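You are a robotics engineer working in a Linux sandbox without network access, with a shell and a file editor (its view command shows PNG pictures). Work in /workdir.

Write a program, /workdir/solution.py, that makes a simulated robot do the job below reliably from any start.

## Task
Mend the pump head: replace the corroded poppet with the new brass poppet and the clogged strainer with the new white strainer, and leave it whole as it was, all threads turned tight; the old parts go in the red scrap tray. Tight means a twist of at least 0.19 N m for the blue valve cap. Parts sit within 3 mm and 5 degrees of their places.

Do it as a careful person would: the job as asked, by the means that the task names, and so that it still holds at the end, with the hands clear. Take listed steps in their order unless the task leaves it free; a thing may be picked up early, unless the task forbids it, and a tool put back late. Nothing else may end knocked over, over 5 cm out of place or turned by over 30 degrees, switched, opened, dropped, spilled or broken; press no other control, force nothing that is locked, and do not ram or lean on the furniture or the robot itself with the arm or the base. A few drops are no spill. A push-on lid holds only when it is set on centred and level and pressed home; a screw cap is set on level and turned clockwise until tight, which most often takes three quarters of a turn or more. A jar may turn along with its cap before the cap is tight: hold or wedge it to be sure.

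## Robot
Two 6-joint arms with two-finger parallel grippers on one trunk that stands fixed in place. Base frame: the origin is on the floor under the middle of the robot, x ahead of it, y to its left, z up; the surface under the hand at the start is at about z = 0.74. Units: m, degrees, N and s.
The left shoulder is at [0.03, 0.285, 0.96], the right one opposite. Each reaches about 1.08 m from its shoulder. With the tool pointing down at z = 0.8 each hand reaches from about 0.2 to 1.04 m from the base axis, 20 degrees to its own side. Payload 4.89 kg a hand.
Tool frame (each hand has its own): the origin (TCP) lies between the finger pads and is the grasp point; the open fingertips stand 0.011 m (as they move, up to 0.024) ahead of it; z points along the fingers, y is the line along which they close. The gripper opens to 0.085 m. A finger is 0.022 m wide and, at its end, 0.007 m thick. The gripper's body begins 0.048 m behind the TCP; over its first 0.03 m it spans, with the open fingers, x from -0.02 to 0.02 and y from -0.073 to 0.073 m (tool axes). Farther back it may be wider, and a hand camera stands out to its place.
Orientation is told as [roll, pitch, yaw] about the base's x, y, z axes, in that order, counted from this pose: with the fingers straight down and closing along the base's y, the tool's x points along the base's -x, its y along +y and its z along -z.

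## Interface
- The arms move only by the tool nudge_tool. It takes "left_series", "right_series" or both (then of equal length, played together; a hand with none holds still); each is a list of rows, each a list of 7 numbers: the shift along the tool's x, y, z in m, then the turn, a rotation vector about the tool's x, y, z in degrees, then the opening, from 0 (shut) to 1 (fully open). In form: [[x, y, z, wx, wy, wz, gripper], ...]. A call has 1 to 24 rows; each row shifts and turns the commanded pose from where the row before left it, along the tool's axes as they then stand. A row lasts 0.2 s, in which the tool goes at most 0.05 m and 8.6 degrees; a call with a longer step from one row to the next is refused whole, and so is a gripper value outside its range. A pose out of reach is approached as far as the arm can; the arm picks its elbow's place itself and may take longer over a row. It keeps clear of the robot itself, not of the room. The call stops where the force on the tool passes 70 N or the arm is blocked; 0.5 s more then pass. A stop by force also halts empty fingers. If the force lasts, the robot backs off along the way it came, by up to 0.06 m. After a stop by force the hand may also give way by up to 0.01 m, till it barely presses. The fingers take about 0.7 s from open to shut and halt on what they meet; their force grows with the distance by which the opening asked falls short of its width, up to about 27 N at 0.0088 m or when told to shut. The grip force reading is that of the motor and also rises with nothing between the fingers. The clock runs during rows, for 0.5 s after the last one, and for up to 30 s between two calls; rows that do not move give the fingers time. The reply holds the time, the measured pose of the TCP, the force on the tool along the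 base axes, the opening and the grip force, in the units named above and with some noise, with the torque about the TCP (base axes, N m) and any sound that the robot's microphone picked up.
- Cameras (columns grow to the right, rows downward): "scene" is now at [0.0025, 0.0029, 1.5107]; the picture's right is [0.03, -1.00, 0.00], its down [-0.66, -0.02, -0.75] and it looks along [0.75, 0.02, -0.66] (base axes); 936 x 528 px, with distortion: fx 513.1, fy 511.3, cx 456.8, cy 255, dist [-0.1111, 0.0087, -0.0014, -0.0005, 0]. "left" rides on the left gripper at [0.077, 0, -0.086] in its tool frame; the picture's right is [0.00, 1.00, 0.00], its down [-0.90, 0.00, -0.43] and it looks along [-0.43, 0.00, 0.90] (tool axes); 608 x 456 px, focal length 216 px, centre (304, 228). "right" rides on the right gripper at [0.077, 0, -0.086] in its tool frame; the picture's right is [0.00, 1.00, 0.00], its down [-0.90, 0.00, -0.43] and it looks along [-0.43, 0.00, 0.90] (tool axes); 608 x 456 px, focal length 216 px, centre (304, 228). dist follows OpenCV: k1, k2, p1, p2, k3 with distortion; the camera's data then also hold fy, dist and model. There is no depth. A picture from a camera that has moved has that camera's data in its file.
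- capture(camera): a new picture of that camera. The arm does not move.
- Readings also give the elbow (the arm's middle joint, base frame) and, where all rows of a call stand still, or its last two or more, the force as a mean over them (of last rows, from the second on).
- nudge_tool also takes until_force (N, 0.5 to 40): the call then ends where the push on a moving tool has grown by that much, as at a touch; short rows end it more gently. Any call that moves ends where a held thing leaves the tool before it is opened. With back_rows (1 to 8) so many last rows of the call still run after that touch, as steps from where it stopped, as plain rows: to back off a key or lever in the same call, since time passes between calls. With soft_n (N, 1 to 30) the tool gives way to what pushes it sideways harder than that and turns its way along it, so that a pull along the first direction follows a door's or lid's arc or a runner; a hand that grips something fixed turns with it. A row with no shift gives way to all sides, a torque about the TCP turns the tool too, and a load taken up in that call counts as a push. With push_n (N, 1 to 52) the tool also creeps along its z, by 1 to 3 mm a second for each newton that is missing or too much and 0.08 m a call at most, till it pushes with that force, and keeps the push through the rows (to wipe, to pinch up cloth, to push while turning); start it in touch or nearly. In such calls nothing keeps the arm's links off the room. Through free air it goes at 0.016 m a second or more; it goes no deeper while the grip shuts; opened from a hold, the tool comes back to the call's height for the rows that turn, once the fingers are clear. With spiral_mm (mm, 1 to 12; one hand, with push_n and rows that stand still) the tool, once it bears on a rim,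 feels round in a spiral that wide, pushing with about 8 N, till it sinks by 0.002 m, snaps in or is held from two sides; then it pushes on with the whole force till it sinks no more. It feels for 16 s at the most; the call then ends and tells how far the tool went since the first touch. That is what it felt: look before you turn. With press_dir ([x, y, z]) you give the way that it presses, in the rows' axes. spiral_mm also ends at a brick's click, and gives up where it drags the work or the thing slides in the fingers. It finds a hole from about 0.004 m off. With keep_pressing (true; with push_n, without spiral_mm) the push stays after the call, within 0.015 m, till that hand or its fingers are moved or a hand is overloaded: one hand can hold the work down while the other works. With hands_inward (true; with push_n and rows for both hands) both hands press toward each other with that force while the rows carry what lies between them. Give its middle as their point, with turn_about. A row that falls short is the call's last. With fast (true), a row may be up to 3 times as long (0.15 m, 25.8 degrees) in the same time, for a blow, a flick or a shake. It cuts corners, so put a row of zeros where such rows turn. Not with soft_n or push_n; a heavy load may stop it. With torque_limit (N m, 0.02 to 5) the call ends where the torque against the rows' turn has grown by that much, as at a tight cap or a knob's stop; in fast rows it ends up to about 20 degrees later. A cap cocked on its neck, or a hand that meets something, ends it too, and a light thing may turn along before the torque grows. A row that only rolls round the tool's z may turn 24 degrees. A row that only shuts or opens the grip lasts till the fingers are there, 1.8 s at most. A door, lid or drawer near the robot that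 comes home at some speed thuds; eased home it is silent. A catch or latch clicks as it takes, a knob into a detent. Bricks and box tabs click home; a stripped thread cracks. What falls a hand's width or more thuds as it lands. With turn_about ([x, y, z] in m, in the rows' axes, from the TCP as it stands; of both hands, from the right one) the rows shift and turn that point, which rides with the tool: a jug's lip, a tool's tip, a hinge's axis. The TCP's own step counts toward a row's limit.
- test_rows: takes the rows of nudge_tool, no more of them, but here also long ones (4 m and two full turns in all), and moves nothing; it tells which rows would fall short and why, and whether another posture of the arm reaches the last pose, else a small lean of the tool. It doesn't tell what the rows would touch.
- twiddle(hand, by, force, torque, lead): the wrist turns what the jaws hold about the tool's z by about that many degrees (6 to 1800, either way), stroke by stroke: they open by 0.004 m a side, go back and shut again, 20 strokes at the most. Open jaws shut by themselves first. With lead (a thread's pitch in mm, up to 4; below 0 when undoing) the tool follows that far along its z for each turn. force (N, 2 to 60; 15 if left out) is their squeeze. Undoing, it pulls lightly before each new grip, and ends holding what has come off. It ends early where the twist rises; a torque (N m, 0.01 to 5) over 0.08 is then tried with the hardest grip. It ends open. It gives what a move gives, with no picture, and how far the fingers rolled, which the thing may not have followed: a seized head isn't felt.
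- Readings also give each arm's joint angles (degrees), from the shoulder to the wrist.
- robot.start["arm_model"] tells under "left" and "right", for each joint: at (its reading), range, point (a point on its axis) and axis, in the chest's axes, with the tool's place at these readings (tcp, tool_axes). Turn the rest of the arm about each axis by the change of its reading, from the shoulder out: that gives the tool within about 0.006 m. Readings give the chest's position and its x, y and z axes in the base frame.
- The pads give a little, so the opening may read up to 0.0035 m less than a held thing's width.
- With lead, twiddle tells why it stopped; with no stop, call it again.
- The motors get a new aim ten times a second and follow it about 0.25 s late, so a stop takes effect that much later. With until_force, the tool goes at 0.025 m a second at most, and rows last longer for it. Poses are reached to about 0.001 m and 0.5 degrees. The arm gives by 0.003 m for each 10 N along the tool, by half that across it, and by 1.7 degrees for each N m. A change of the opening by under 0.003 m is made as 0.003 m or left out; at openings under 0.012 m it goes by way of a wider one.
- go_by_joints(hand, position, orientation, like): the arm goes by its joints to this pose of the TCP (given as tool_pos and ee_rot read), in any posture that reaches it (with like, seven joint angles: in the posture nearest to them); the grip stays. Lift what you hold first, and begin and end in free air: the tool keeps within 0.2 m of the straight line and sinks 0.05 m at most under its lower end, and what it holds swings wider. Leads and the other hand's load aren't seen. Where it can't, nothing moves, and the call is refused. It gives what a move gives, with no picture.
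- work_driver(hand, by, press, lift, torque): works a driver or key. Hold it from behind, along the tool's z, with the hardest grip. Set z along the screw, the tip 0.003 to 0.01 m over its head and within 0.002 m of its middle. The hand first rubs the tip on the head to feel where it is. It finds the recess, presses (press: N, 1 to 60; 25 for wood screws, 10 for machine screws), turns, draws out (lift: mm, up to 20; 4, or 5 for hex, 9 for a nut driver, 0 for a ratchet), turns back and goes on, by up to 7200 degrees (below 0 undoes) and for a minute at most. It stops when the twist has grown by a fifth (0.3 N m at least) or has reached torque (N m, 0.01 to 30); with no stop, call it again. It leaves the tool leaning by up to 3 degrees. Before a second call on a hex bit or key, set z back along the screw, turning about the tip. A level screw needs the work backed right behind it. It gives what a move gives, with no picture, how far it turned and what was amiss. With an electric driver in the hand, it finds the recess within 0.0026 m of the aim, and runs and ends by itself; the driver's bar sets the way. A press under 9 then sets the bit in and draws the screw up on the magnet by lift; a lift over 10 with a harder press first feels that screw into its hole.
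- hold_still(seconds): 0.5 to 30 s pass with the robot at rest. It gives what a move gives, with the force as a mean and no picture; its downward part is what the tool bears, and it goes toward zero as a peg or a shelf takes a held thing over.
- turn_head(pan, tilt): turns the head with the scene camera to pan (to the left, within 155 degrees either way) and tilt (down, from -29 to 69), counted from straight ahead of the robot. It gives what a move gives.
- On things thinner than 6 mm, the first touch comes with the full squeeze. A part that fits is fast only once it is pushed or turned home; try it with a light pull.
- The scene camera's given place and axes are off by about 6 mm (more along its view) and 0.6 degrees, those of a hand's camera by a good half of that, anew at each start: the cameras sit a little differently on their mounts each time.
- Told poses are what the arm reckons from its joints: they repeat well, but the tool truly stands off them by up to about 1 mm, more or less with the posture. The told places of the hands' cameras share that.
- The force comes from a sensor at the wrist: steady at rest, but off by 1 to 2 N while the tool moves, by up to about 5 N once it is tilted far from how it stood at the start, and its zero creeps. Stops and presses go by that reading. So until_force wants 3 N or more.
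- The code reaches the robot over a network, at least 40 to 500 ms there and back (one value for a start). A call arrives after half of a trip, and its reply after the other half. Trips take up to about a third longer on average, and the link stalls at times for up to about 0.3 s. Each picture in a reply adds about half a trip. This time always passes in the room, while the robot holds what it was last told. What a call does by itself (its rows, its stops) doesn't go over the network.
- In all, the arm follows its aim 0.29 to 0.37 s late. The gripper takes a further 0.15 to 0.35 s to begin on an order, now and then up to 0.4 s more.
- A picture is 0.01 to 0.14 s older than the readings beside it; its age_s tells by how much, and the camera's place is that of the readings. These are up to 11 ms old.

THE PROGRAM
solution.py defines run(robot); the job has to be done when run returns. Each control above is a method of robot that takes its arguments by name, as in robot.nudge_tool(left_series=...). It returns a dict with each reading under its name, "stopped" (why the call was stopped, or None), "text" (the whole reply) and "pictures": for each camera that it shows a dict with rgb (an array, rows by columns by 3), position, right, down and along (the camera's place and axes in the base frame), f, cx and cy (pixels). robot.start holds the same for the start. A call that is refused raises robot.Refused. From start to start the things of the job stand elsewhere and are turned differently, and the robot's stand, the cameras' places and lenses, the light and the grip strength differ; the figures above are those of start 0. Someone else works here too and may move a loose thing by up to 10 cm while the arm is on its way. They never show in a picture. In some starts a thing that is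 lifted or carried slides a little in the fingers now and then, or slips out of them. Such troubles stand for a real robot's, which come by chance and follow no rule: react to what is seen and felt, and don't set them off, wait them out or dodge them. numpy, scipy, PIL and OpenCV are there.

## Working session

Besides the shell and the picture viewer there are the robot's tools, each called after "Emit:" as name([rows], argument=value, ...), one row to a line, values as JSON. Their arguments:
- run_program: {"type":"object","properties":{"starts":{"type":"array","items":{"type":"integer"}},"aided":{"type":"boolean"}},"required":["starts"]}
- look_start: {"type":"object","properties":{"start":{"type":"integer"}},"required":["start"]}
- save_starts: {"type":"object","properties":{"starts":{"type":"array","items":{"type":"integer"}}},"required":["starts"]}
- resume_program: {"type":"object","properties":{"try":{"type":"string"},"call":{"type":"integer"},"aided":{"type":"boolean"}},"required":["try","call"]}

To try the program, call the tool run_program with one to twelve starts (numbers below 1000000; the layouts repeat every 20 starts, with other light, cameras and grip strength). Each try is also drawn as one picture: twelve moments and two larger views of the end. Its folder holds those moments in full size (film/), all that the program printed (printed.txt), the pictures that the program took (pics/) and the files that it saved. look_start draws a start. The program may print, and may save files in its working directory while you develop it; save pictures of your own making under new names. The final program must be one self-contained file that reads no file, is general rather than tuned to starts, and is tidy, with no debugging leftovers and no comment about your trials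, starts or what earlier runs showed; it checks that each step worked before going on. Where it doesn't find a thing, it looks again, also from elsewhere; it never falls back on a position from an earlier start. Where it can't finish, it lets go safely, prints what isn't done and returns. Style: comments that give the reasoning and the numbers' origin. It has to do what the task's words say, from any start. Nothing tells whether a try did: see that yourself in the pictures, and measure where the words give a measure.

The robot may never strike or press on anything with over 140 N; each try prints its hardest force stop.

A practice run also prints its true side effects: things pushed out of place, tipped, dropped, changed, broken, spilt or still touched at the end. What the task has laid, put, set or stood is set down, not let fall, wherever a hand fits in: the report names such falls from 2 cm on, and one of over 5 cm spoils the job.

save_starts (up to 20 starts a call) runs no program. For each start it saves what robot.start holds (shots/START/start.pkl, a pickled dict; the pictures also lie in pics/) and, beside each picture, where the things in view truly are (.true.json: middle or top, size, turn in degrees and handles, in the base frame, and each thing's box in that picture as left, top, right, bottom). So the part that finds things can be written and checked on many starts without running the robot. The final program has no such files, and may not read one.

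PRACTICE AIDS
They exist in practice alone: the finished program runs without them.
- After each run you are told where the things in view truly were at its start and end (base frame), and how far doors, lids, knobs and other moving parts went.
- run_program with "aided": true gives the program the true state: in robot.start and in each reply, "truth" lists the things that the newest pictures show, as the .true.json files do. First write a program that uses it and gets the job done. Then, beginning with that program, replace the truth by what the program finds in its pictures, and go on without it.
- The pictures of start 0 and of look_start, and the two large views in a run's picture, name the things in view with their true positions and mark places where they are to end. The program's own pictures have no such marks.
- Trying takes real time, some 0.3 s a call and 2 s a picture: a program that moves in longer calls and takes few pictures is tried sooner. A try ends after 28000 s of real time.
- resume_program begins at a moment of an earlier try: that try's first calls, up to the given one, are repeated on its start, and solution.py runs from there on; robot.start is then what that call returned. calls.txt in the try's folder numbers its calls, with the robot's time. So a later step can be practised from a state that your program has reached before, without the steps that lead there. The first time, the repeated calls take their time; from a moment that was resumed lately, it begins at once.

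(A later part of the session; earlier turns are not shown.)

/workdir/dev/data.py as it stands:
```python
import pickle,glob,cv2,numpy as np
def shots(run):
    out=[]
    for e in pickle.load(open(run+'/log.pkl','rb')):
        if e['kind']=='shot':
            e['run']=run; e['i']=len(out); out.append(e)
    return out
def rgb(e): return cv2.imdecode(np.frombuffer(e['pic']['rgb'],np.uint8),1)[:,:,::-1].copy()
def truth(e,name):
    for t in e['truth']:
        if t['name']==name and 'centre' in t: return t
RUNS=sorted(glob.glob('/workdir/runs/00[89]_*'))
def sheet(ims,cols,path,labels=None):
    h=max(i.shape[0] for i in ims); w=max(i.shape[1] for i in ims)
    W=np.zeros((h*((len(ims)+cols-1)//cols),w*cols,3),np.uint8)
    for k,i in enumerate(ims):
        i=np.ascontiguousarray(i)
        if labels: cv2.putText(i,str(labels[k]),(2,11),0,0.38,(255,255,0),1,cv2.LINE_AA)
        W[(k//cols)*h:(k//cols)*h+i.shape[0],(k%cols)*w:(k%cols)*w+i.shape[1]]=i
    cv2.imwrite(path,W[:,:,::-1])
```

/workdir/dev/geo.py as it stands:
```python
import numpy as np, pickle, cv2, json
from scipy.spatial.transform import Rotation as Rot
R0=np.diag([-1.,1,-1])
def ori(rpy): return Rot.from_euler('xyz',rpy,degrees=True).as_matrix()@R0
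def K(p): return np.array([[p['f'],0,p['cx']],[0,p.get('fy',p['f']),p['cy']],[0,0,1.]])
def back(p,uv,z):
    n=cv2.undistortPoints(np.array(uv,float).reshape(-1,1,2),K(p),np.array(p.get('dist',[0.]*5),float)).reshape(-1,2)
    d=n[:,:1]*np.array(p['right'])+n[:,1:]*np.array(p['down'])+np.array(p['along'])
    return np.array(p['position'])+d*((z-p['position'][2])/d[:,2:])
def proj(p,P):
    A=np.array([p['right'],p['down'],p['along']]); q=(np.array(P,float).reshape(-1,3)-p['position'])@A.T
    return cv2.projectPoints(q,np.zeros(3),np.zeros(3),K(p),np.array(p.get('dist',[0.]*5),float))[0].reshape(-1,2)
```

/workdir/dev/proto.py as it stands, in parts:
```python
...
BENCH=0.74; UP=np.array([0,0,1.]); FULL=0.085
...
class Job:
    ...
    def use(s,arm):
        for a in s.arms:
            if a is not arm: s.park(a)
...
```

View /workdir/pics/a.png

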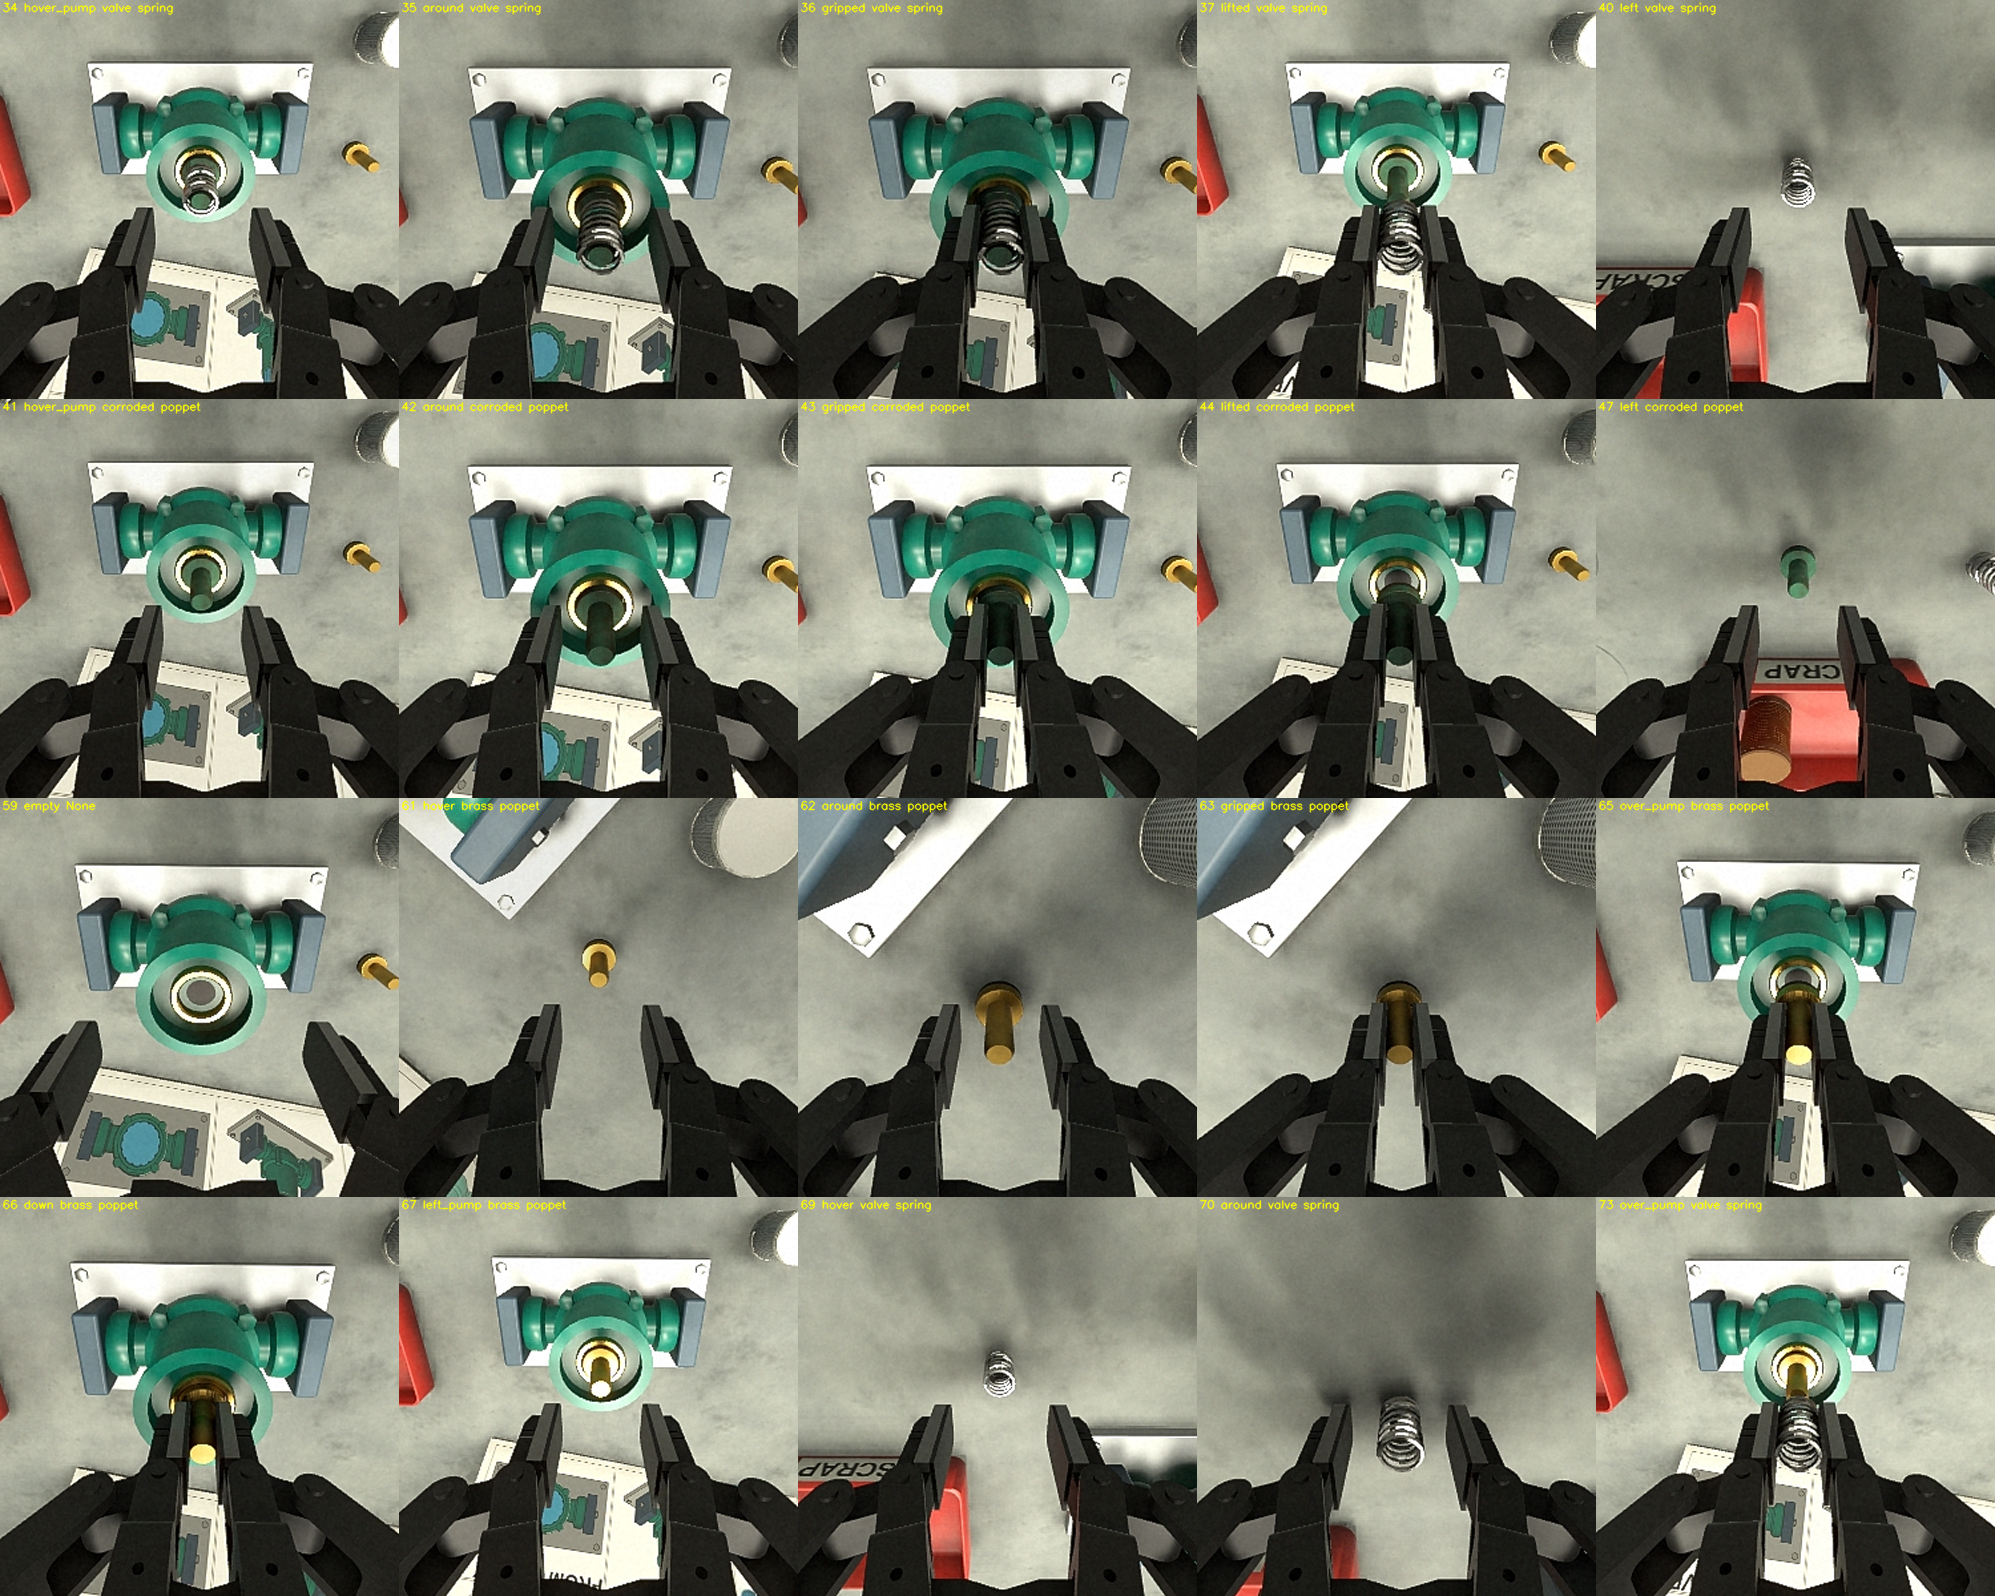

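```bash
cd /workdir/dev; cat > v2.py <<'E'
from data import *
from geo import *
ims=[];lab=[]
for r in RUNS[:6]:
    S=shots(r); e=S[3]
    im=rgb(e)[250:350,190:420].astype(float)
    im=(255*(im/255)**0.6).astype(np.uint8)
    k=4
    im=cv2.resize(im,None,fx=k,fy=k,interpolation=cv2.INTER_CUBIC)
    p,R=e['pose']
    for s in(-1,1):
        c=[(x,s*y,z) for x in(-.011,.011) for y in(.0426,.0496) for z in (0.011,-0.0265)]
        uv=(proj(e['pic'],p+np.array(c)@R.T)-[190,250]+0.5)*k-0.5
        for q in uv: cv2.circle(im,tuple(np.round(q).astype(int)),2,(255,0,0),-1)
    ims.append(im); lab.append(r[-10:]+str(e['opening']))
sheet(ims,2,'/workdir/pics/a.png',lab)
L=pickle.load(open(RUNS[0]+'/log.pkl','rb'))
print([m for m in L if m['kind']=='move'][0])
print({k:v for k,v in e['pic'].items() if k!='rgb'})
E
python v2.py; head -30 ../runs/008_start1/calls.txt
```

```text
{'kind': 'move', 'hand': 'left', 'cmd': (array([0.5 , 0.42, 1.  ]), array([[-1.,  0.,  0.],
       [ 0.,  1.,  0.],
       [ 0.,  0., -1.]])), 'kw': {}, 'reply': {'stopped': None, 't': 2.6, 'left_tool_pos': [0.5001, 0.4194, 0.9998], 'left_ee_rot': [-0.1, 0.0, 0.0], 'left_contact_force': [-0.1, -0.2, -0.4], 'left_torque': [0.04, -0.02, -0.01], 'left_opening': 0.0851, 'left_grasp_force': 0.0, 'left_joint angles': [-17.7, -6.3, 0.0, 117.3, 111.0, 89.9, -17.7], 'left_elbow': [0.017, 0.3989, 1.3821], 'right_tool_pos': [0.5378, -0.1573, 1.1648], 'right_ee_rot': [0.0, 0.0, 0.0], 'right_contact_force': [0.4, -0.1, -0.1], 'right_torque': [0.02, 0.05, -0.01], 'right_opening': 0.0851, 'right_grasp_force': 0.0, 'right_joint angles': [14.6, 5.0, 0.0, 81.5, 86.6, 90.0, 14.6], 'right_elbow': [0.0941, -0.404, 1.383], "left joints allow a turn about the tool's z of": [150.0, -190.0], 'chest position': [0.0, 0.0001, 0.9601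], 'chest axes': [[1.0, 0.0, 0.0], [0.0, 1.0, 0.0], [0.0, 0.0, 1.0]], 'head pan, tilt': [4.1, 39.8], 'truth': [{'name': 'brass poppet', 'centre': [0.873, 0.259, 0.76], 'size': [0.023, 0.023, 0.04], 'yaw': 50.0, 'tilt': 0, 'foot_top_z': [0.74, 0.78]}, {'name': 'white strainer', 'centre': [0.766, 0.254, 0.763], 'size': [0.04, 0.04, 0.047], 'yaw': -147.0, 'tilt': 0, 'foot_top_z': [0.74, 0.787]}, {'name': 'blue valve cap', 'centre': [0.84, 0.1, 0.881], 'size': [0.058, 0.058, 0.049], 'yaw': -90.0, 'tilt': 0, 'foot_top_z': [0.856, 0.905]}, {'name': 'red scrap tray', 'top': [0.87, -0.17, 0.744], 'size': [0.156, 0.106], 'yaw': -90.0}]}, 'ex': []}
{'position': array([0.7529, 0.1499, 1.0857]), 'right': array([1.9e-03, 1.0e+00, 8.0e-04]), 'down': array([ 0.9023, -0.002 ,  0.431 ]), 'along': array([ 4.310e-01, -1.000e-04, -9.023e-01]), 'f': 216.4, 'cx': 304.0, 'cy': 228.0, 'age_s': 0.122}
1 2.6 s nudge_tool
2 5.8 s nudge_tool
3 6.0 s capture
4 6.3 s capture
5 6.6 s capture
6 10.8 s nudge_tool
7 10.9 s capture
8 12.8 s nudge_tool
9 13.0 s capture
10 16.7 s nudge_tool
11 16.9 s capture
12 20.4 s nudge_tool
13 20.6 s capture
14 22.9 s nudge_tool
15 26.5 s nudge_tool
16 26.7 s capture
17 30.1 s nudge_tool
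18 30.2 s capture
19 32.8 s nudge_tool
20 35.0 s nudge_tool
21 38.6 s nudge_tool
22 38.8 s capture
23 40.3 s nudge_tool
24 43.9 s nudge_tool
25 45.9 s nudge_tool
26 49.5 s nudge_tool
27 49.6 s capture
28 51.2 s nudge_tool
29 54.9 s nudge_tool
30 56.9 s nudge_tool
```

View /workdir/pics/a.png

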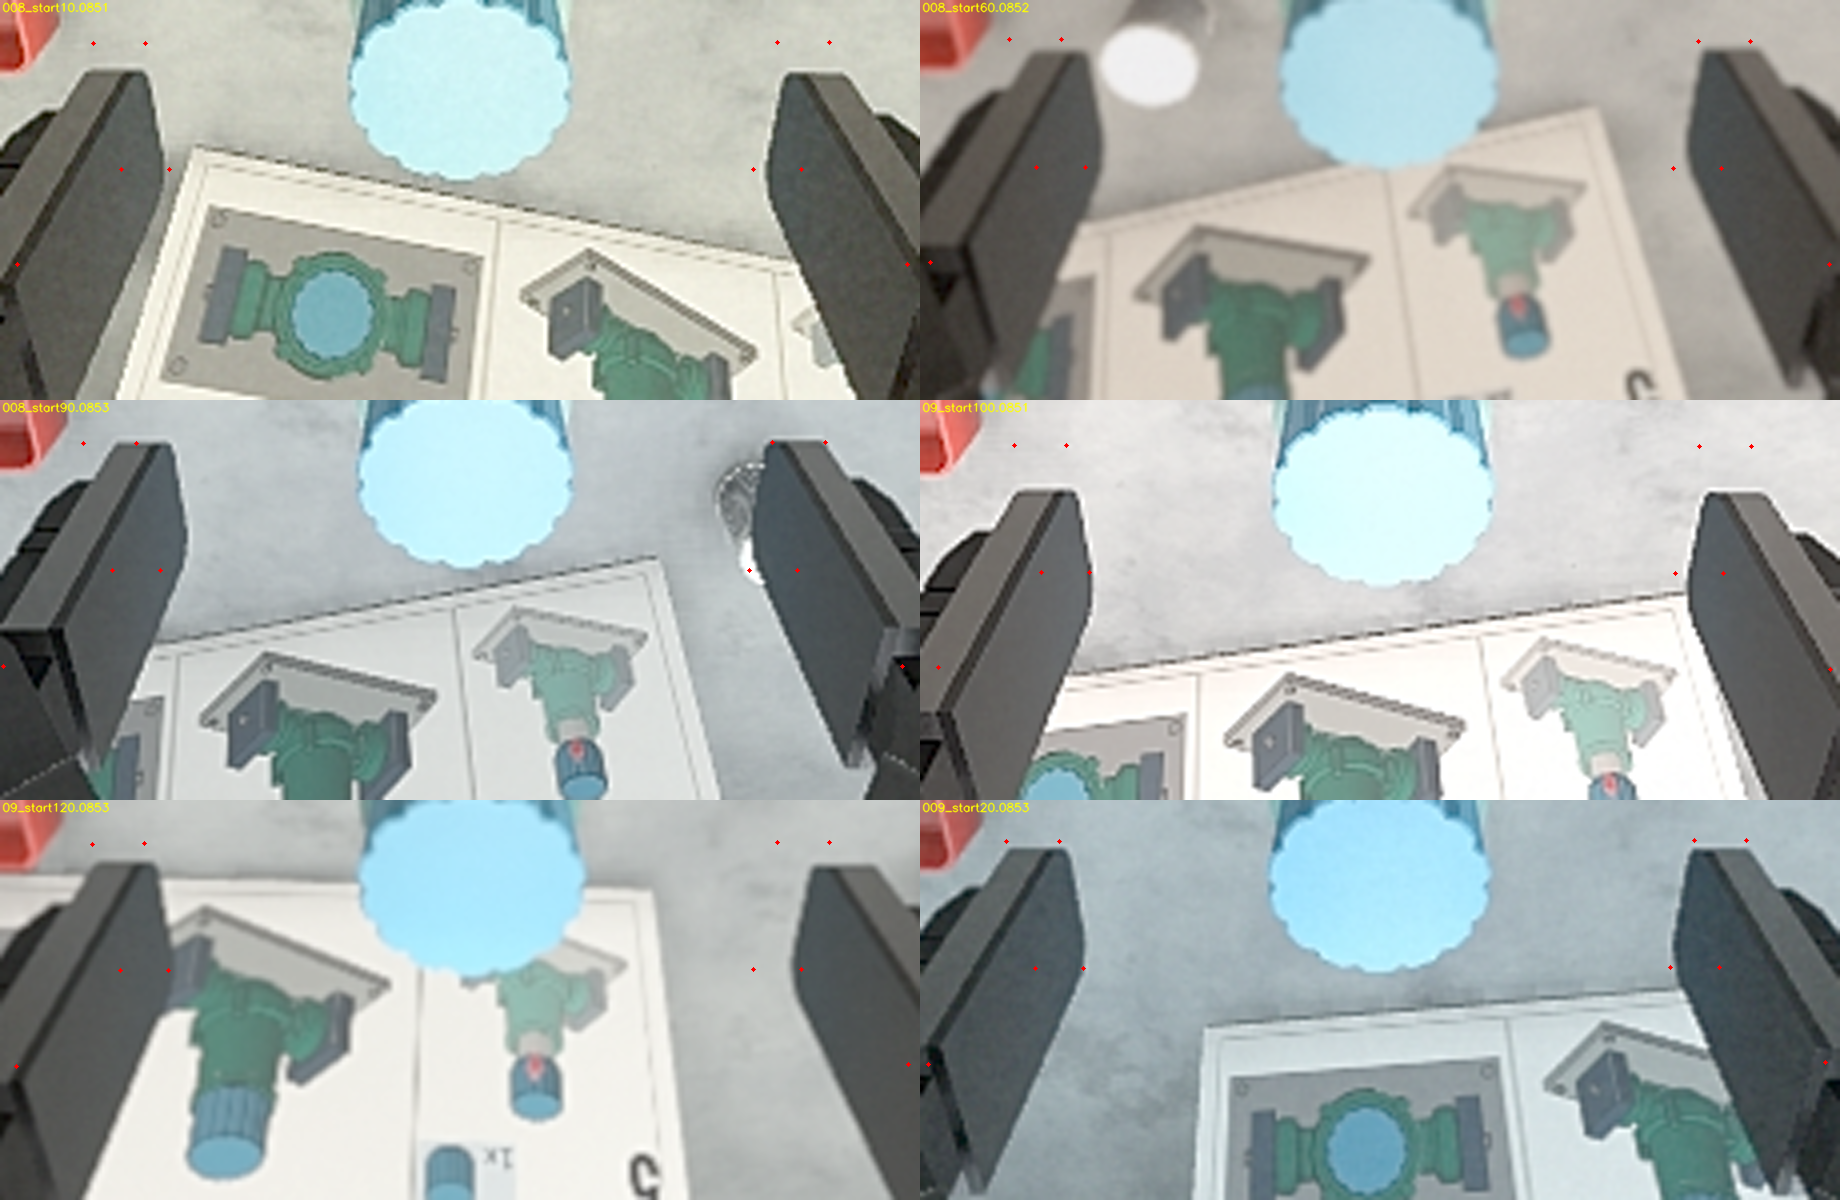

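```bash
cd /workdir/dev; cat > cal.py <<'E'
# reference calibration of the main hand's camera from the cap's top and the plate in the 'calib' shots
from data import *
from geo import *
from scipy.optimize import least_squares
from scipy.ndimage import map_coordinates, gaussian_filter
M0=np.array([0.077,0,-0.0864]); a=np.array([-0.4313,0,0.9022]); a/=np.linalg.norm(a)
A0=np.array([[0,1,0],np.cross(a,[0,1,0]),a])   # rows: right, down, along in tool axes
def tool(e,src):
    p=e['pic']; A=np.array([p['right'],p['down'],p['along']]); U,_,Vt=np.linalg.svd(A); A=U@Vt
    R=A.T@A0
    return (p['position']-R@M0 if src=='cam' else e['pose'][0]),R
def camera(e,m,src='cam'):
    t,R=tool(e,src)
    return t+R@(M0+m[:3]), (A0@Rot.from_rotvec(m[3:6]).as_matrix().T)@R.T
def pr(cam,P,f=216.4,c=(304,228)):
    q=(P-cam[0])@cam[1].T
    return q[...,:2]/q[...,2:]*f+c
def edges(im,uv,n,w):
    s=np.arange(-w,w+0.01,0.25); P=uv[:,None]+n[:,None]*s[:,None]
    v=np.stack([map_coordinates(im[...,c],[P[...,1],P[...,0]],order=3,prefilter=False) for c in range(3)],-1)
    g=np.linalg.norm(np.gradient(v,axis=1),axis=2)*4
    k=np.clip(g.argmax(1),1,len(s)-2); i=np.arange(len(k))
    l,m,r=g[i,k-1],g[i,k],g[i,k+1]
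    d=s[k]+0.25*np.clip(0.5*(l-r)/(l-2*m+r-1e-9),-1,1)
    return uv+n*d[:,None],m
def circle(c,r,n=96):
    t=np.arange(n)*2*np.pi/n
    return c+r*np.c_[np.cos(t),np.sin(t),0*t], np.c_[-np.sin(t),np.cos(t),0*t]
if __name__=='__main__':
  out={}
  for r in RUNS:
    S=shots(r); V=[e for e in S if e['tag']=='calib']
    ims=[gaussian_filter(rgb(e).astype(float),(0.6,0.6,0)) for e in V]
    c0=np.array([*truth(V[1],'blue valve cap')['centre'][:2],0.905])
    for src in('cam','tool'):
        x=np.r_[np.zeros(6),c0,0.0285,0,0]
        for w in(14,8,4,2,2):
            obs=[]
            for e,im in zip(V,ims):
                cam=camera(e,x,src); P,T=circle(x[6:9],x[9]); uv=pr(cam,P,c=(304+x[10],228+x[11])); t=pr(cam,P+T*1e-4,c=(304+x[10],228+x[11]))-uv; n=np.c_[t[:,1],-t[:,0]]; n/=np.linalg.norm(n,axis=1)[:,None]
                q,m=edges(im,uv,n,w); obs.append((q,n))
            def res(x):
                o=[((pr(camera(e,x,src),circle(x[6:9],x[9])[0],c=(304+x[10],228+x[11]))-q)*n).sum(1) for e,(q,n) in zip(V,obs)]
                return np.r_[np.concatenate(o),x[:3]/0.003*0.5,x[3:6]/0.005*0.5,(x[8]-0.905)/0.0005*0.5,x[10:]*100]
            x=least_squares(res,x,loss='soft_l1',f_scale=0.5,x_scale=1e-3).x
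        rr=res(x)[:96*6].reshape(6,96); th=np.arange(96)*2*np.pi/96
        per=np.c_[(rr*np.cos(th)).mean(1)*2,(rr*np.sin(th)).mean(1)*2]
        print(r[-8:],src,'mount mm',np.round(x[:3]*1000,1),'deg',np.round(np.degrees(x[3:6]),2),'cap',np.round((x[6:9]-c0)*1000,2),'r',round(x[9]*1000,2),'rms',round(rr.std(),2),'view',round(per.std(),2))
        out[r,src]=x
  pickle.dump(out,open('cal.pkl','wb'))
E
python cal.py
```

```text
8_start1 cam mount mm [-1.5 -1.3  4.2] deg [-0.1   0.   -0.13] cap [-0.17 -0.15  0.06] r 27.61 rms 0.87 view 0.15
8_start1 tool mount mm [-1.5 -1.1  4.5] deg [-0.03 -0.15 -0.07] cap [0.06 0.11 0.08] r 27.58 rms 0.85 view 0.06
8_start6 cam mount mm [-0.8 -1.2 -1.7] deg [ 0.21 -0.04  0.59] cap [ 0.94 -0.67 -0.05] r 27.85 rms 0.86 view 0.15
8_start6 tool mount mm [-0.4 -1.5 -2. ] deg [ 0.18 -0.11  0.37] cap [ 0.5  -0.07 -0.05] r 27.96 rms 0.85 view 0.11
8_start9 cam mount mm [ 0.5 -1.5 -3.2] deg [ 0.07 -0.35 -0.14] cap [ 1.24  0.45 -0.07] r 27.63 rms 0.84 view 0.1
8_start9 tool mount mm [ 0.6 -1.2 -3.6] deg [ 0.09 -0.33 -0.04] cap [ 1.06 -0.08 -0.07] r 27.72 rms 0.84 view 0.13
_start10 cam mount mm [ 4.3 -2.3  3.5] deg [ 0.17 -0.82 -0.7 ] cap [-0.34 -0.23  0.05] r 28.04 rms 0.85 view 0.15
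_start10 tool mount mm [ 4.8 -1.9  3.2] deg [ 0.23 -0.9  -0.51] cap [0.18 0.17 0.04] r 28.15 rms 0.85 view 0.16
_start12 cam mount mm [-2.2 -2.8  2.9] deg [ 0.29 -0.19 -0.11] cap [ 0.47 -0.96  0.05] r 28.34 rms 0.89 view 0.18
_start12 tool mount mm [-1.6 -2.8  2.8] deg [ 0.28 -0.43 -0.09] cap [ 0.97 -0.59  0.05] r 28.46 rms 0.89 view 0.18
9_start2 cam mount mm [-1.3  0.5 -0.7] deg [-0.04 -0.08  0.45] cap [ 0.34 -0.31 -0.01] r 27.96 rms 0.84 view 0.1
9_start2 tool mount mm [-1.4  0.5 -0.4] deg [-0.06 -0.11  0.64] cap [-0.18 -0.79 -0.02] r 27.96 rms 0.85 view 0.14
9_start3 cam mount mm [-0.1 -2.2 -1.2] deg [ 0.22 -0.05  0.2 ] cap [ 0.41  1.12 -0.03] r 27.71 rms 0.87 view 0.2
9_start3 tool mount mm [ 0.6 -2.2 -0.8] deg [ 0.21 -0.39  0.15] cap [ 0.65  0.48 -0.02] r 27.76 rms 0.85 view 0.13
9_start4 cam mount mm [ 1.4 -2.3  3.4] deg [ 0.05 -0.21 -0.06] cap [ 0.43 -2.01  0.07] r 27.88 rms 0.86 view 0.18
9_start4 tool mount mm [ 2.1 -2.2  4. ] deg [-0.01 -0.51 -0.05] cap [ 0.38 -1.37  0.06] r 27.92 rms 0.87 view 0.25
9_start5 cam mount mm [-1.5 -1.9  3.1] deg [-0.06  0.28 -0.03] cap [ 0.91 -1.46  0.1 ] r 27.92 rms 0.87 view 0.21
9_start5 tool mount mm [-1.1 -2.1  3.1] deg [-0.01  0.14 -0.29] cap [ 0.18 -1.38  0.04] r 27.99 rms 0.85 view 0.14
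9_start7 cam mount mm [-1.4  0.8  3. ] deg [0.06 0.01 0.08] cap [0.43 0.29 0.11] r 28.23 rms 0.89 view 0.22
9_start7 tool mount mm [-1.3  0.6  3. ] deg [ 0.06 -0.02 -0.02] cap [0.05 0.39 0.1 ] r 28.28 rms 0.88 view 0.16
9_start8 cam mount mm [ 1.7 -0.4 -0.6] deg [ 0.12 -0.45  0.03] cap [-0.2  -0.81 -0.01] r 27.82 rms 0.82 view 0.1
9_start8 tool mount mm [ 0.8 -0.8 -0.4] deg [ 0.05 -0.22 -0.14] cap [-0.03 -0.33  0.01] r 27.66 rms 0.83 view 0.14
```

```bash
cd /workdir/dev; cat > tip.py <<'E'
from cal import *
import matplotlib; matplotlib.use('Agg')
E
python -c "import matplotlib" ; cat > tip.py <<'E'
from cal import *
C=pickle.load(open('cal.pkl','rb'))
# rectify the pad's inner plane (y=+-0.0426) and the near plane (x=0.011) with the reference calibration
ims=[]
for r in RUNS:
    S=shots(r); V=[e for e in S if e['tag']=='calib']; x=C[r,'tool']
    im=np.mean([rgb(e).astype(np.float32) for e in V],0)
    cam=(M0+x[:3],A0@Rot.from_rotvec(x[3:6]).as_matrix().T)
    X,Z=np.meshgrid(np.arange(-0.02,0.02,0.0002),np.arange(0.02,-0.03,-0.0002))
    row=[]
    for s in(-1,1):
        uv=pr(cam,np.stack([X,0*X+s*0.0426,Z],-1)).astype(np.float32)
        o=cv2.remap(im,uv[...,0],uv[...,1],cv2.INTER_CUBIC); o=(255*np.clip(o/255,0,1)**0.6).astype(np.uint8)
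        for xx in(-0.011,0.011): o[:,int(round((xx+0.02)/0.0002))]=(255,0,0)
        o[int(round((0.02-0.011)/0.0002))]=(255,0,0)
        row.append(o)
    ims.append(np.hstack(row))
sheet(ims,4,'/workdir/pics/a.png',[r[-8:] for r in RUNS])
E
python tip.py
```

```text
Traceback (most recent call last):
  File "<string>", line 1, in <module>
    import matplotlib
ModuleNotFoundError: No module named 'matplotlib'
```

View /workdir/pics/a.png

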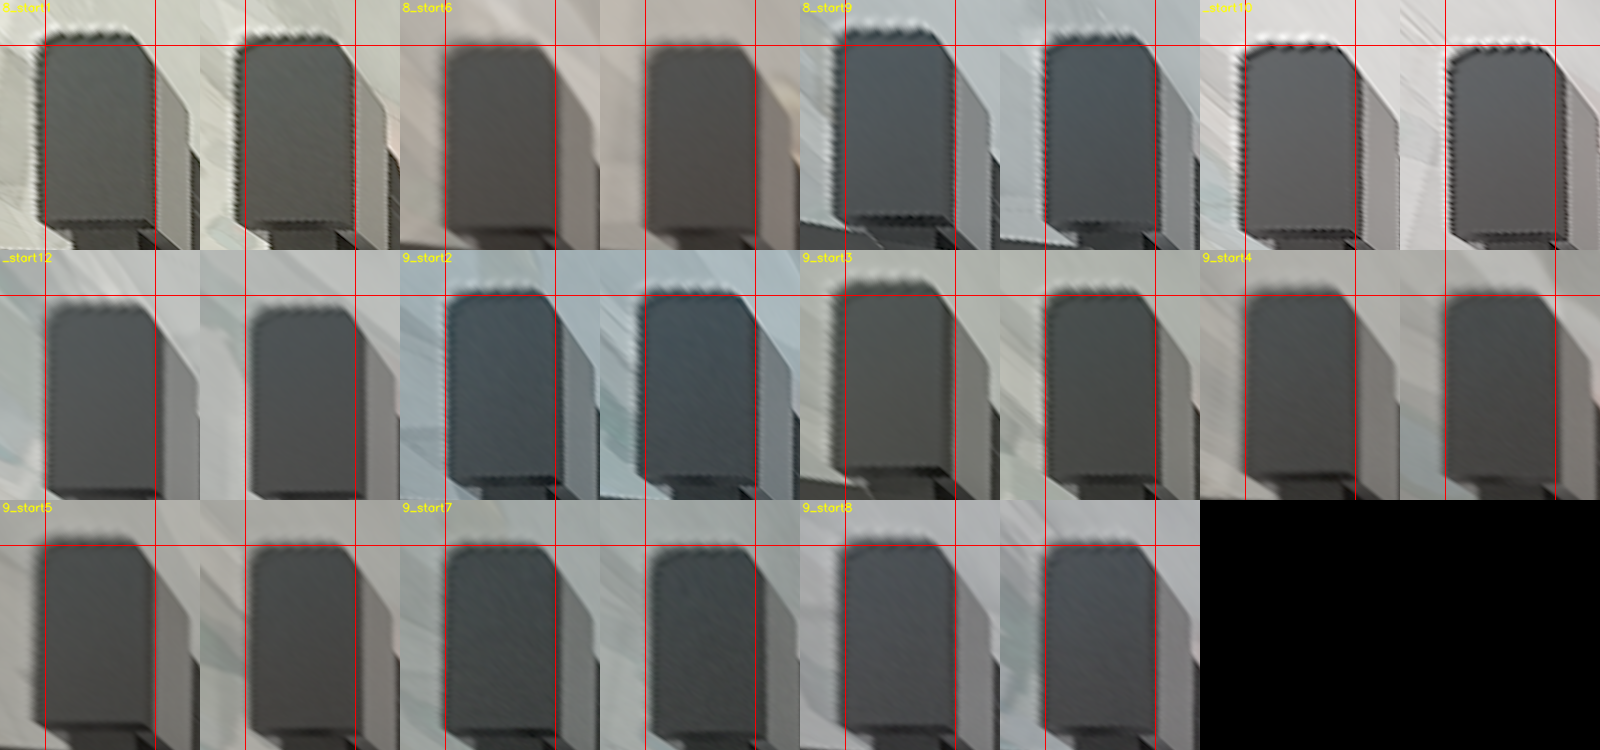

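```bash
cd /workdir/dev; cat > vis.py <<'E'
import numpy as np, cv2
from scipy.spatial.transform import Rotation as Rot
UP=np.array([0,0,1.]); BENCH=0.74
MOUNT=np.array([0.077,0,-0.0864])
def unit(v): return v/np.maximum(np.linalg.norm(v,axis=-1,keepdims=True),1e-9)
_a=unit(np.array([-0.4313,0,0.9022]))
MOUNT_AXES=np.array([[0,1,0],np.cross(_a,[0,1,0]),_a])
class View:
    def __init__(s,pic,place=None,axes=None):
        s.rgb=pic['rgb'].astype(np.float32)
        s.place=np.array(pic['position'] if place is None else place,float)
        s.axes=np.array([pic['right'],pic['down'],pic['along']]) if axes is None else axes
        s.f=(pic['f'],pic.get('fy',pic['f'])); s.c=complex(pic['cx']-0.5,pic['cy']-0.5)
        s.dist=pic.get('dist',[0]*5); s._e={}
    def pixels(s,P):
        q=(P-s.place)@s.axes.T; z=np.maximum(q[...,2],0.01)
        x,y=q[...,0]/z,q[...,1]/z
        if any(s.dist):
            k1,k2,p1,p2,k3=s.dist; r=np.minimum(x*x+y*y,2); k=1+r*(k1+r*(k2+r*k3))
            x,y=x*k+2*p1*x*y+p2*(r+2*x*x),y*k+2*p2*x*y+p1*(r+2*y*y)
        return s.c+s.f[0]*x+1j*s.f[1]*y
    def edges(s,blur):
        if blur not in s._e:
            im=cv2.GaussianBlur(s.rgb,(0,0),blur)
            g=(cv2.Scharr(im,-1,1,0)+1j*cv2.Scharr(im,-1,0,1))/32
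            power=cv2.GaussianBlur((abs(g)**2).sum(2),(0,0),1+1.5*blur)
            e=(g*g).sum(2)/(power+EPS/blur**2)
            e=e/np.sqrt(np.maximum(abs(e),1e-6))
            s._e[blur]=np.dstack([e.real,e.imag]).astype(np.float32)
        return s._e[blur]
    def at(s,im,px):
        shp=px.shape; px=px.reshape(len(px),-1)
        o=[cv2.remap(im,p.real.astype(np.float32),p.imag.astype(np.float32),cv2.INTER_LINEAR) for p in np.array_split(px,1+len(px)//30000)]
        return np.concatenate(o).reshape(shp+im.shape[2:])
    def match(s,lines,blur):
        """lines: [H, L, N, 3]"""
        px=s.pixels(lines); t=np.diff(px,axis=-1); e=s.at(s.edges(blur),px[...,1:]-t/2)
        n=np.maximum(abs(t),1e-6); d=-t*t/n
        return (e[...,0]*d.real+e[...,1]*d.imag).sum((1,2))/n.sum((1,2))
EPS=12.
def climb(score,x,span,rounds):
    """grid search that narrows"""
    x=np.array(x,float); span=np.array(span,float); free=np.flatnonzero(span)
    g=np.stack(np.meshgrid(*[np.linspace(-1,1,5)]*len(free)),-1).reshape(-1,len(free))
    for k in range(rounds):
        X=np.repeat(x[None],len(g),0); X[:,free]+=g*span[free]
        sc=score(X,k); x=X[sc.argmax()]; span=span*0.6
    return x,sc.max()
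def seg(a,b,n=9): return np.linspace(a,b,n)
def tips(opening):
    y=opening/2; L=[]
    for k in(-1,1):
        L+=[seg((0.011,k*(y+0.007),0.001),(0.011,k*(y+0.007),0.006)),
            seg((TX,k*(y+0.001),TZ),(TX,k*(y+0.006),TZ)),
            seg((0.007,k*y,0.011),(-0.007,k*y,0.011)),
            seg((-0.011,k*y,0.007),(-0.011,k*y,-0.007)),seg((-0.011,k*y,-0.007),(-0.011,k*y,-0.02))]
    return np.array(L)
TX,TZ=0.0098,0.0098
def calibrate(pic,opening):
    v=View(pic,MOUNT,MOUNT_AXES); T=tips(opening)
    f=lambda X,b: v.match(T[None]-(X@RAY)[:,None,None],b)
    g=np.stack(np.meshgrid(*[np.arange(-0.009,0.0091,0.001)]*2,np.arange(-0.009,0.0091,0.003)),-1).reshape(-1,3)
    x=g[f(g,1.5).argmax()]
    x,sc=climb(lambda X,k:f(X,1.0),x,[0.001,0.001,0.003],8)
    return MOUNT+x@RAY,sc
_r=unit(np.array([0,0,0.005])-MOUNT); RAY=np.array([[0,1,0],np.cross(_r,[0,1,0]),_r])
def outline(profile,foot,axis,eye,n=9):
    """profile: list of (r,z0,z1); foot [H,3]; axis [H,3] or [3]"""
    axis=np.broadcast_to(axis,foot.shape)
    w=eye-foot; h=(w*axis).sum(1); w=w-h[:,None]*axis; d=np.linalg.norm(w,axis=1); u=unit(w); v=np.cross(axis,u)
    t=np.linspace(-1,1,n); L=[]
    def pts(r,z,ang):
        return foot[:,None]+r*(np.cos(ang)[...,None]*u[:,None]+np.sin(ang)[...,None]*v[:,None])+np.asarray(z)[...,None]*axis[:,None]
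    for r,z0,z1 in profile:
        a=np.arccos(np.minimum(r/np.maximum(d,1e-6),1))[:,None]
        for z,seen in((z0,h<z0),(z1,h>z1)):
            L+=[pts(r,z,a*t),pts(r,z,np.pi+(np.pi-a)*t*seen[:,None])]
        L+=[pts(r,np.linspace(z0,z1,n),k*a+0*t) for k in(-1,1)]
    return np.stack(L,1)
E
cat > t1.py <<'E'
from data import *
from vis import *
import vis,time
def pic(e): return dict(e['pic'],rgb=rgb(e))
def hand(e,m):
    p,R=e['pose']; return View(pic(e),p+R@m,MOUNT_AXES@R.T)
def ring(c,r,n=49):
    t=np.linspace(0,2*np.pi,n); return c[:,None,None]+r*np.c_[np.cos(t),np.sin(t),0*t]
if __name__=='__main__':
  C=pickle.load(open('cal.pkl','rb'))
  for r in RUNS:
    S=shots(r); V=[e for e in S if e['tag']=='calib']
    ms=[calibrate(pic(e),0.0852) for e in V]; M=np.array([m for m,s in ms]); m=M[0]
    c0=C[r,'tool'][6:9].copy(); c0[2]=0.905
    E=[]
    for e in V:
        v=hand(e,m)
        x,sc=climb(lambda X,k:v.match(ring(X,0.0279),1.5 if k<3 else 1.),c0,[0.002,0.002,0],9)
        E.append((x-c0)@e['pose'][1]*1000)
    E=np.array(E)
    print(r[-8:],np.round((m-MOUNT)*1000,1),'sd',np.round((M@RAY.T).std(0)*1000,2),'sc',np.round(min(s for m,s in ms),2),round(sc,2),'x',np.round(E[:,0],1),'y',np.round(E[:,1],1))
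E
time python t1.py
```

```text
8_start1 [ 0.8 -1.2  2.2] sd [0.02 0.01 0.07] sc 1.43 1.03 x [0.4 0.4 0.4 0.9 1.2 1.2] y [ 0.3  0.2  0.4 -0.1 -0.2 -0.1]
8_start6 [ 0.5 -2.7 -2.6] sd [0.04 0.2  0.13] sc 1.28 1.06 x [0.8 0.4 0.3 0.4 0.8 0.6] y [ 0.5 -0.2  0.1  0.5 -0.5  0. ]
8_start9 [ 2.  -2.  -6.1] sd [0.04 0.07 0.18] sc 1.17 1.06 x [0.2 0.3 0.1 0.7 0.8 0.8] y [ 0.2 -0.4  0.1  0.1 -0.2 -0.3]
_start10 [ 4.3 -1.9  1.9] sd [0.02 0.   0.08] sc 1.4 1.02 x [1.9 0.5 0.9 1.2 1.6 1. ] y [ 0.3  0.4 -0.2 -0.2  0.3 -0.1]
_start12 [-2.  -3.5  4.4] sd [0.05 0.04 0.15] sc 1.19 1.11 x [2.3 1.8 1.2 0.8 1.7 1.6] y [ 0.5 -0.1  0.3  0.3 -0.2  0.1]
9_start2 [-0.4 -0.4 -1.3] sd [0.02 0.05 0.05] sc 1.17 0.97 x [ 0.2 -0.   0.1  0.4  0.9  0.8] y [ 0.9 -0.1  0.5  0.2 -0.3 -0.1]
9_start3 [ 2.1 -3.7 -3.3] sd [0.06 0.07 0.11] sc 1.27 1.03 x [0.7 0.5 0.5 0.8 0.9 0.7] y [ 0.3 -0.2  0.3 -0.2 -0.8 -0.4]
9_start4 [ 2.6 -2.3  2.5] sd [0.08 0.02 0.16] sc 1.17 1.04 x [1.2 0.2 0.1 0.7 1.1 0.9] y [-0.   0.1 -0.1  0.7  0.   0.2]
9_start5 [ 0.5 -2.4  2.7] sd [0.52 0.08 1.69] sc 1.11 0.99 x [-0.   0.   0.6  0.7  1.1  0.7] y [-0.6  0.  -0.  -0.8 -0.6 -0.6]
9_start7 [-0.7  0.   3.1] sd [0.05 0.15 0.13] sc 1.21 0.95 x [-0.1  0.3 -0.   0.3  0.8  0.6] y [-0.  -0.1 -0.  -0.2 -0.1 -0.4]
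9_start8 [ 2.2 -1.1 -1.4] sd [0.05 0.04 0.12] sc 1.28 1.11 x [1.2 1.  0.9 1.2 1.6 1.3] y [ 0.2  0.3 -0.1 -0.  -0.3 -0. ]
real	0m21.735s
user	0m21.268s
sys	0m0.816s
```

```bash
cd /workdir/dev; cat > common.py <<'E'
from data import *
from vis import *
import vis,time,os
def pic(e): return dict(e['pic'],rgb=rgb(e))
_M=pickle.load(open('mounts.pkl','rb')) if os.path.exists('mounts.pkl') else {}
def mount(S,cam):
    k=(S[0]['run'],cam)
    if k not in _M:
        V=[e for e in S if e['cam']==cam and e['opening']>0.084][:7]
        _M[k]=np.median([calibrate(pic(e),0.0852)[0] for e in V],0); pickle.dump(_M,open('mounts.pkl','wb'))
    return _M[k]
def view(S,e):
    if e['cam']=='scene': return View(pic(e))
    p,R=e['pose']; return View(pic(e),p+R@mount(S,e['cam']),MOUNT_AXES@R.T)
def foot(t): return np.array([*t['centre'][:2],t['foot_top_z'][0]])
def draw(v,lines,half=50,k=4,centre=None,gamma=0.8):
    px=v.pixels(lines); c=px.mean() if centre is None else centre
    M=np.array([[k,0,-k*(c.real-half)],[0,k,-k*(c.imag-half)]])
    im=cv2.warpAffine((255*(v.rgb/255)**gamma).astype(np.uint8),M,(int(2*half*k),int(2*half*k)),flags=cv2.INTER_CUBIC)
    for p in ((px-c+half*(1+1j))*k).ravel(): cv2.circle(im,(int(round(p.real)),int(round(p.imag))),1,(255,0,255),-1)
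    return im
PROF={'blue valve cap':[(0.0279,0,0.049)],'white strainer':[(0.02,0,0.047)],'clogged strainer':[(0.02,0,0.047)],'valve spring':[(0.0095,0,0.032)],
 'brass poppet':[(0.0115,0,0.01),(0.006,0.01,0.04)],'corroded poppet':[(0.0115,0,0.01),(0.006,0.01,0.04)]}
E
cat > t2.py <<'E'
from common import *
ims=[];lab=[]
for r in (RUNS[0],RUNS[3],RUNS[1]):
    S=shots(r)
    for name in PROF:
        c=[e for e in S if e['tag']=='around' and e['part']==name and truth(e,name) and truth(e,name)['foot_top_z'][0]<0.75]
        if not c: ims.append(np.zeros((10,10,3),np.uint8)); lab.append(''); continue
        e=c[-1]; v=view(S,e); f=foot(truth(e,name))
        x,sc=climb(lambda X,k:v.match(outline(PROF[name],X,UP,v.place),1.5 if k<3 else 1.),f,[0.002,0.002,0],8)
        half=85 if 'cap' in name else 65 if 'str' in name else 42
        ims.append(draw(v,outline(PROF[name],x[None],UP,v.place),half,165/half)); lab.append(f'{name} {sc:.2f} {np.round((x-f)*1000,1)}')
sheet(ims,6,'/workdir/pics/a.png',lab)
E
time python t2.py
```

```text
real	0m7.723s
user	0m7.451s
sys	0m0.563s
```

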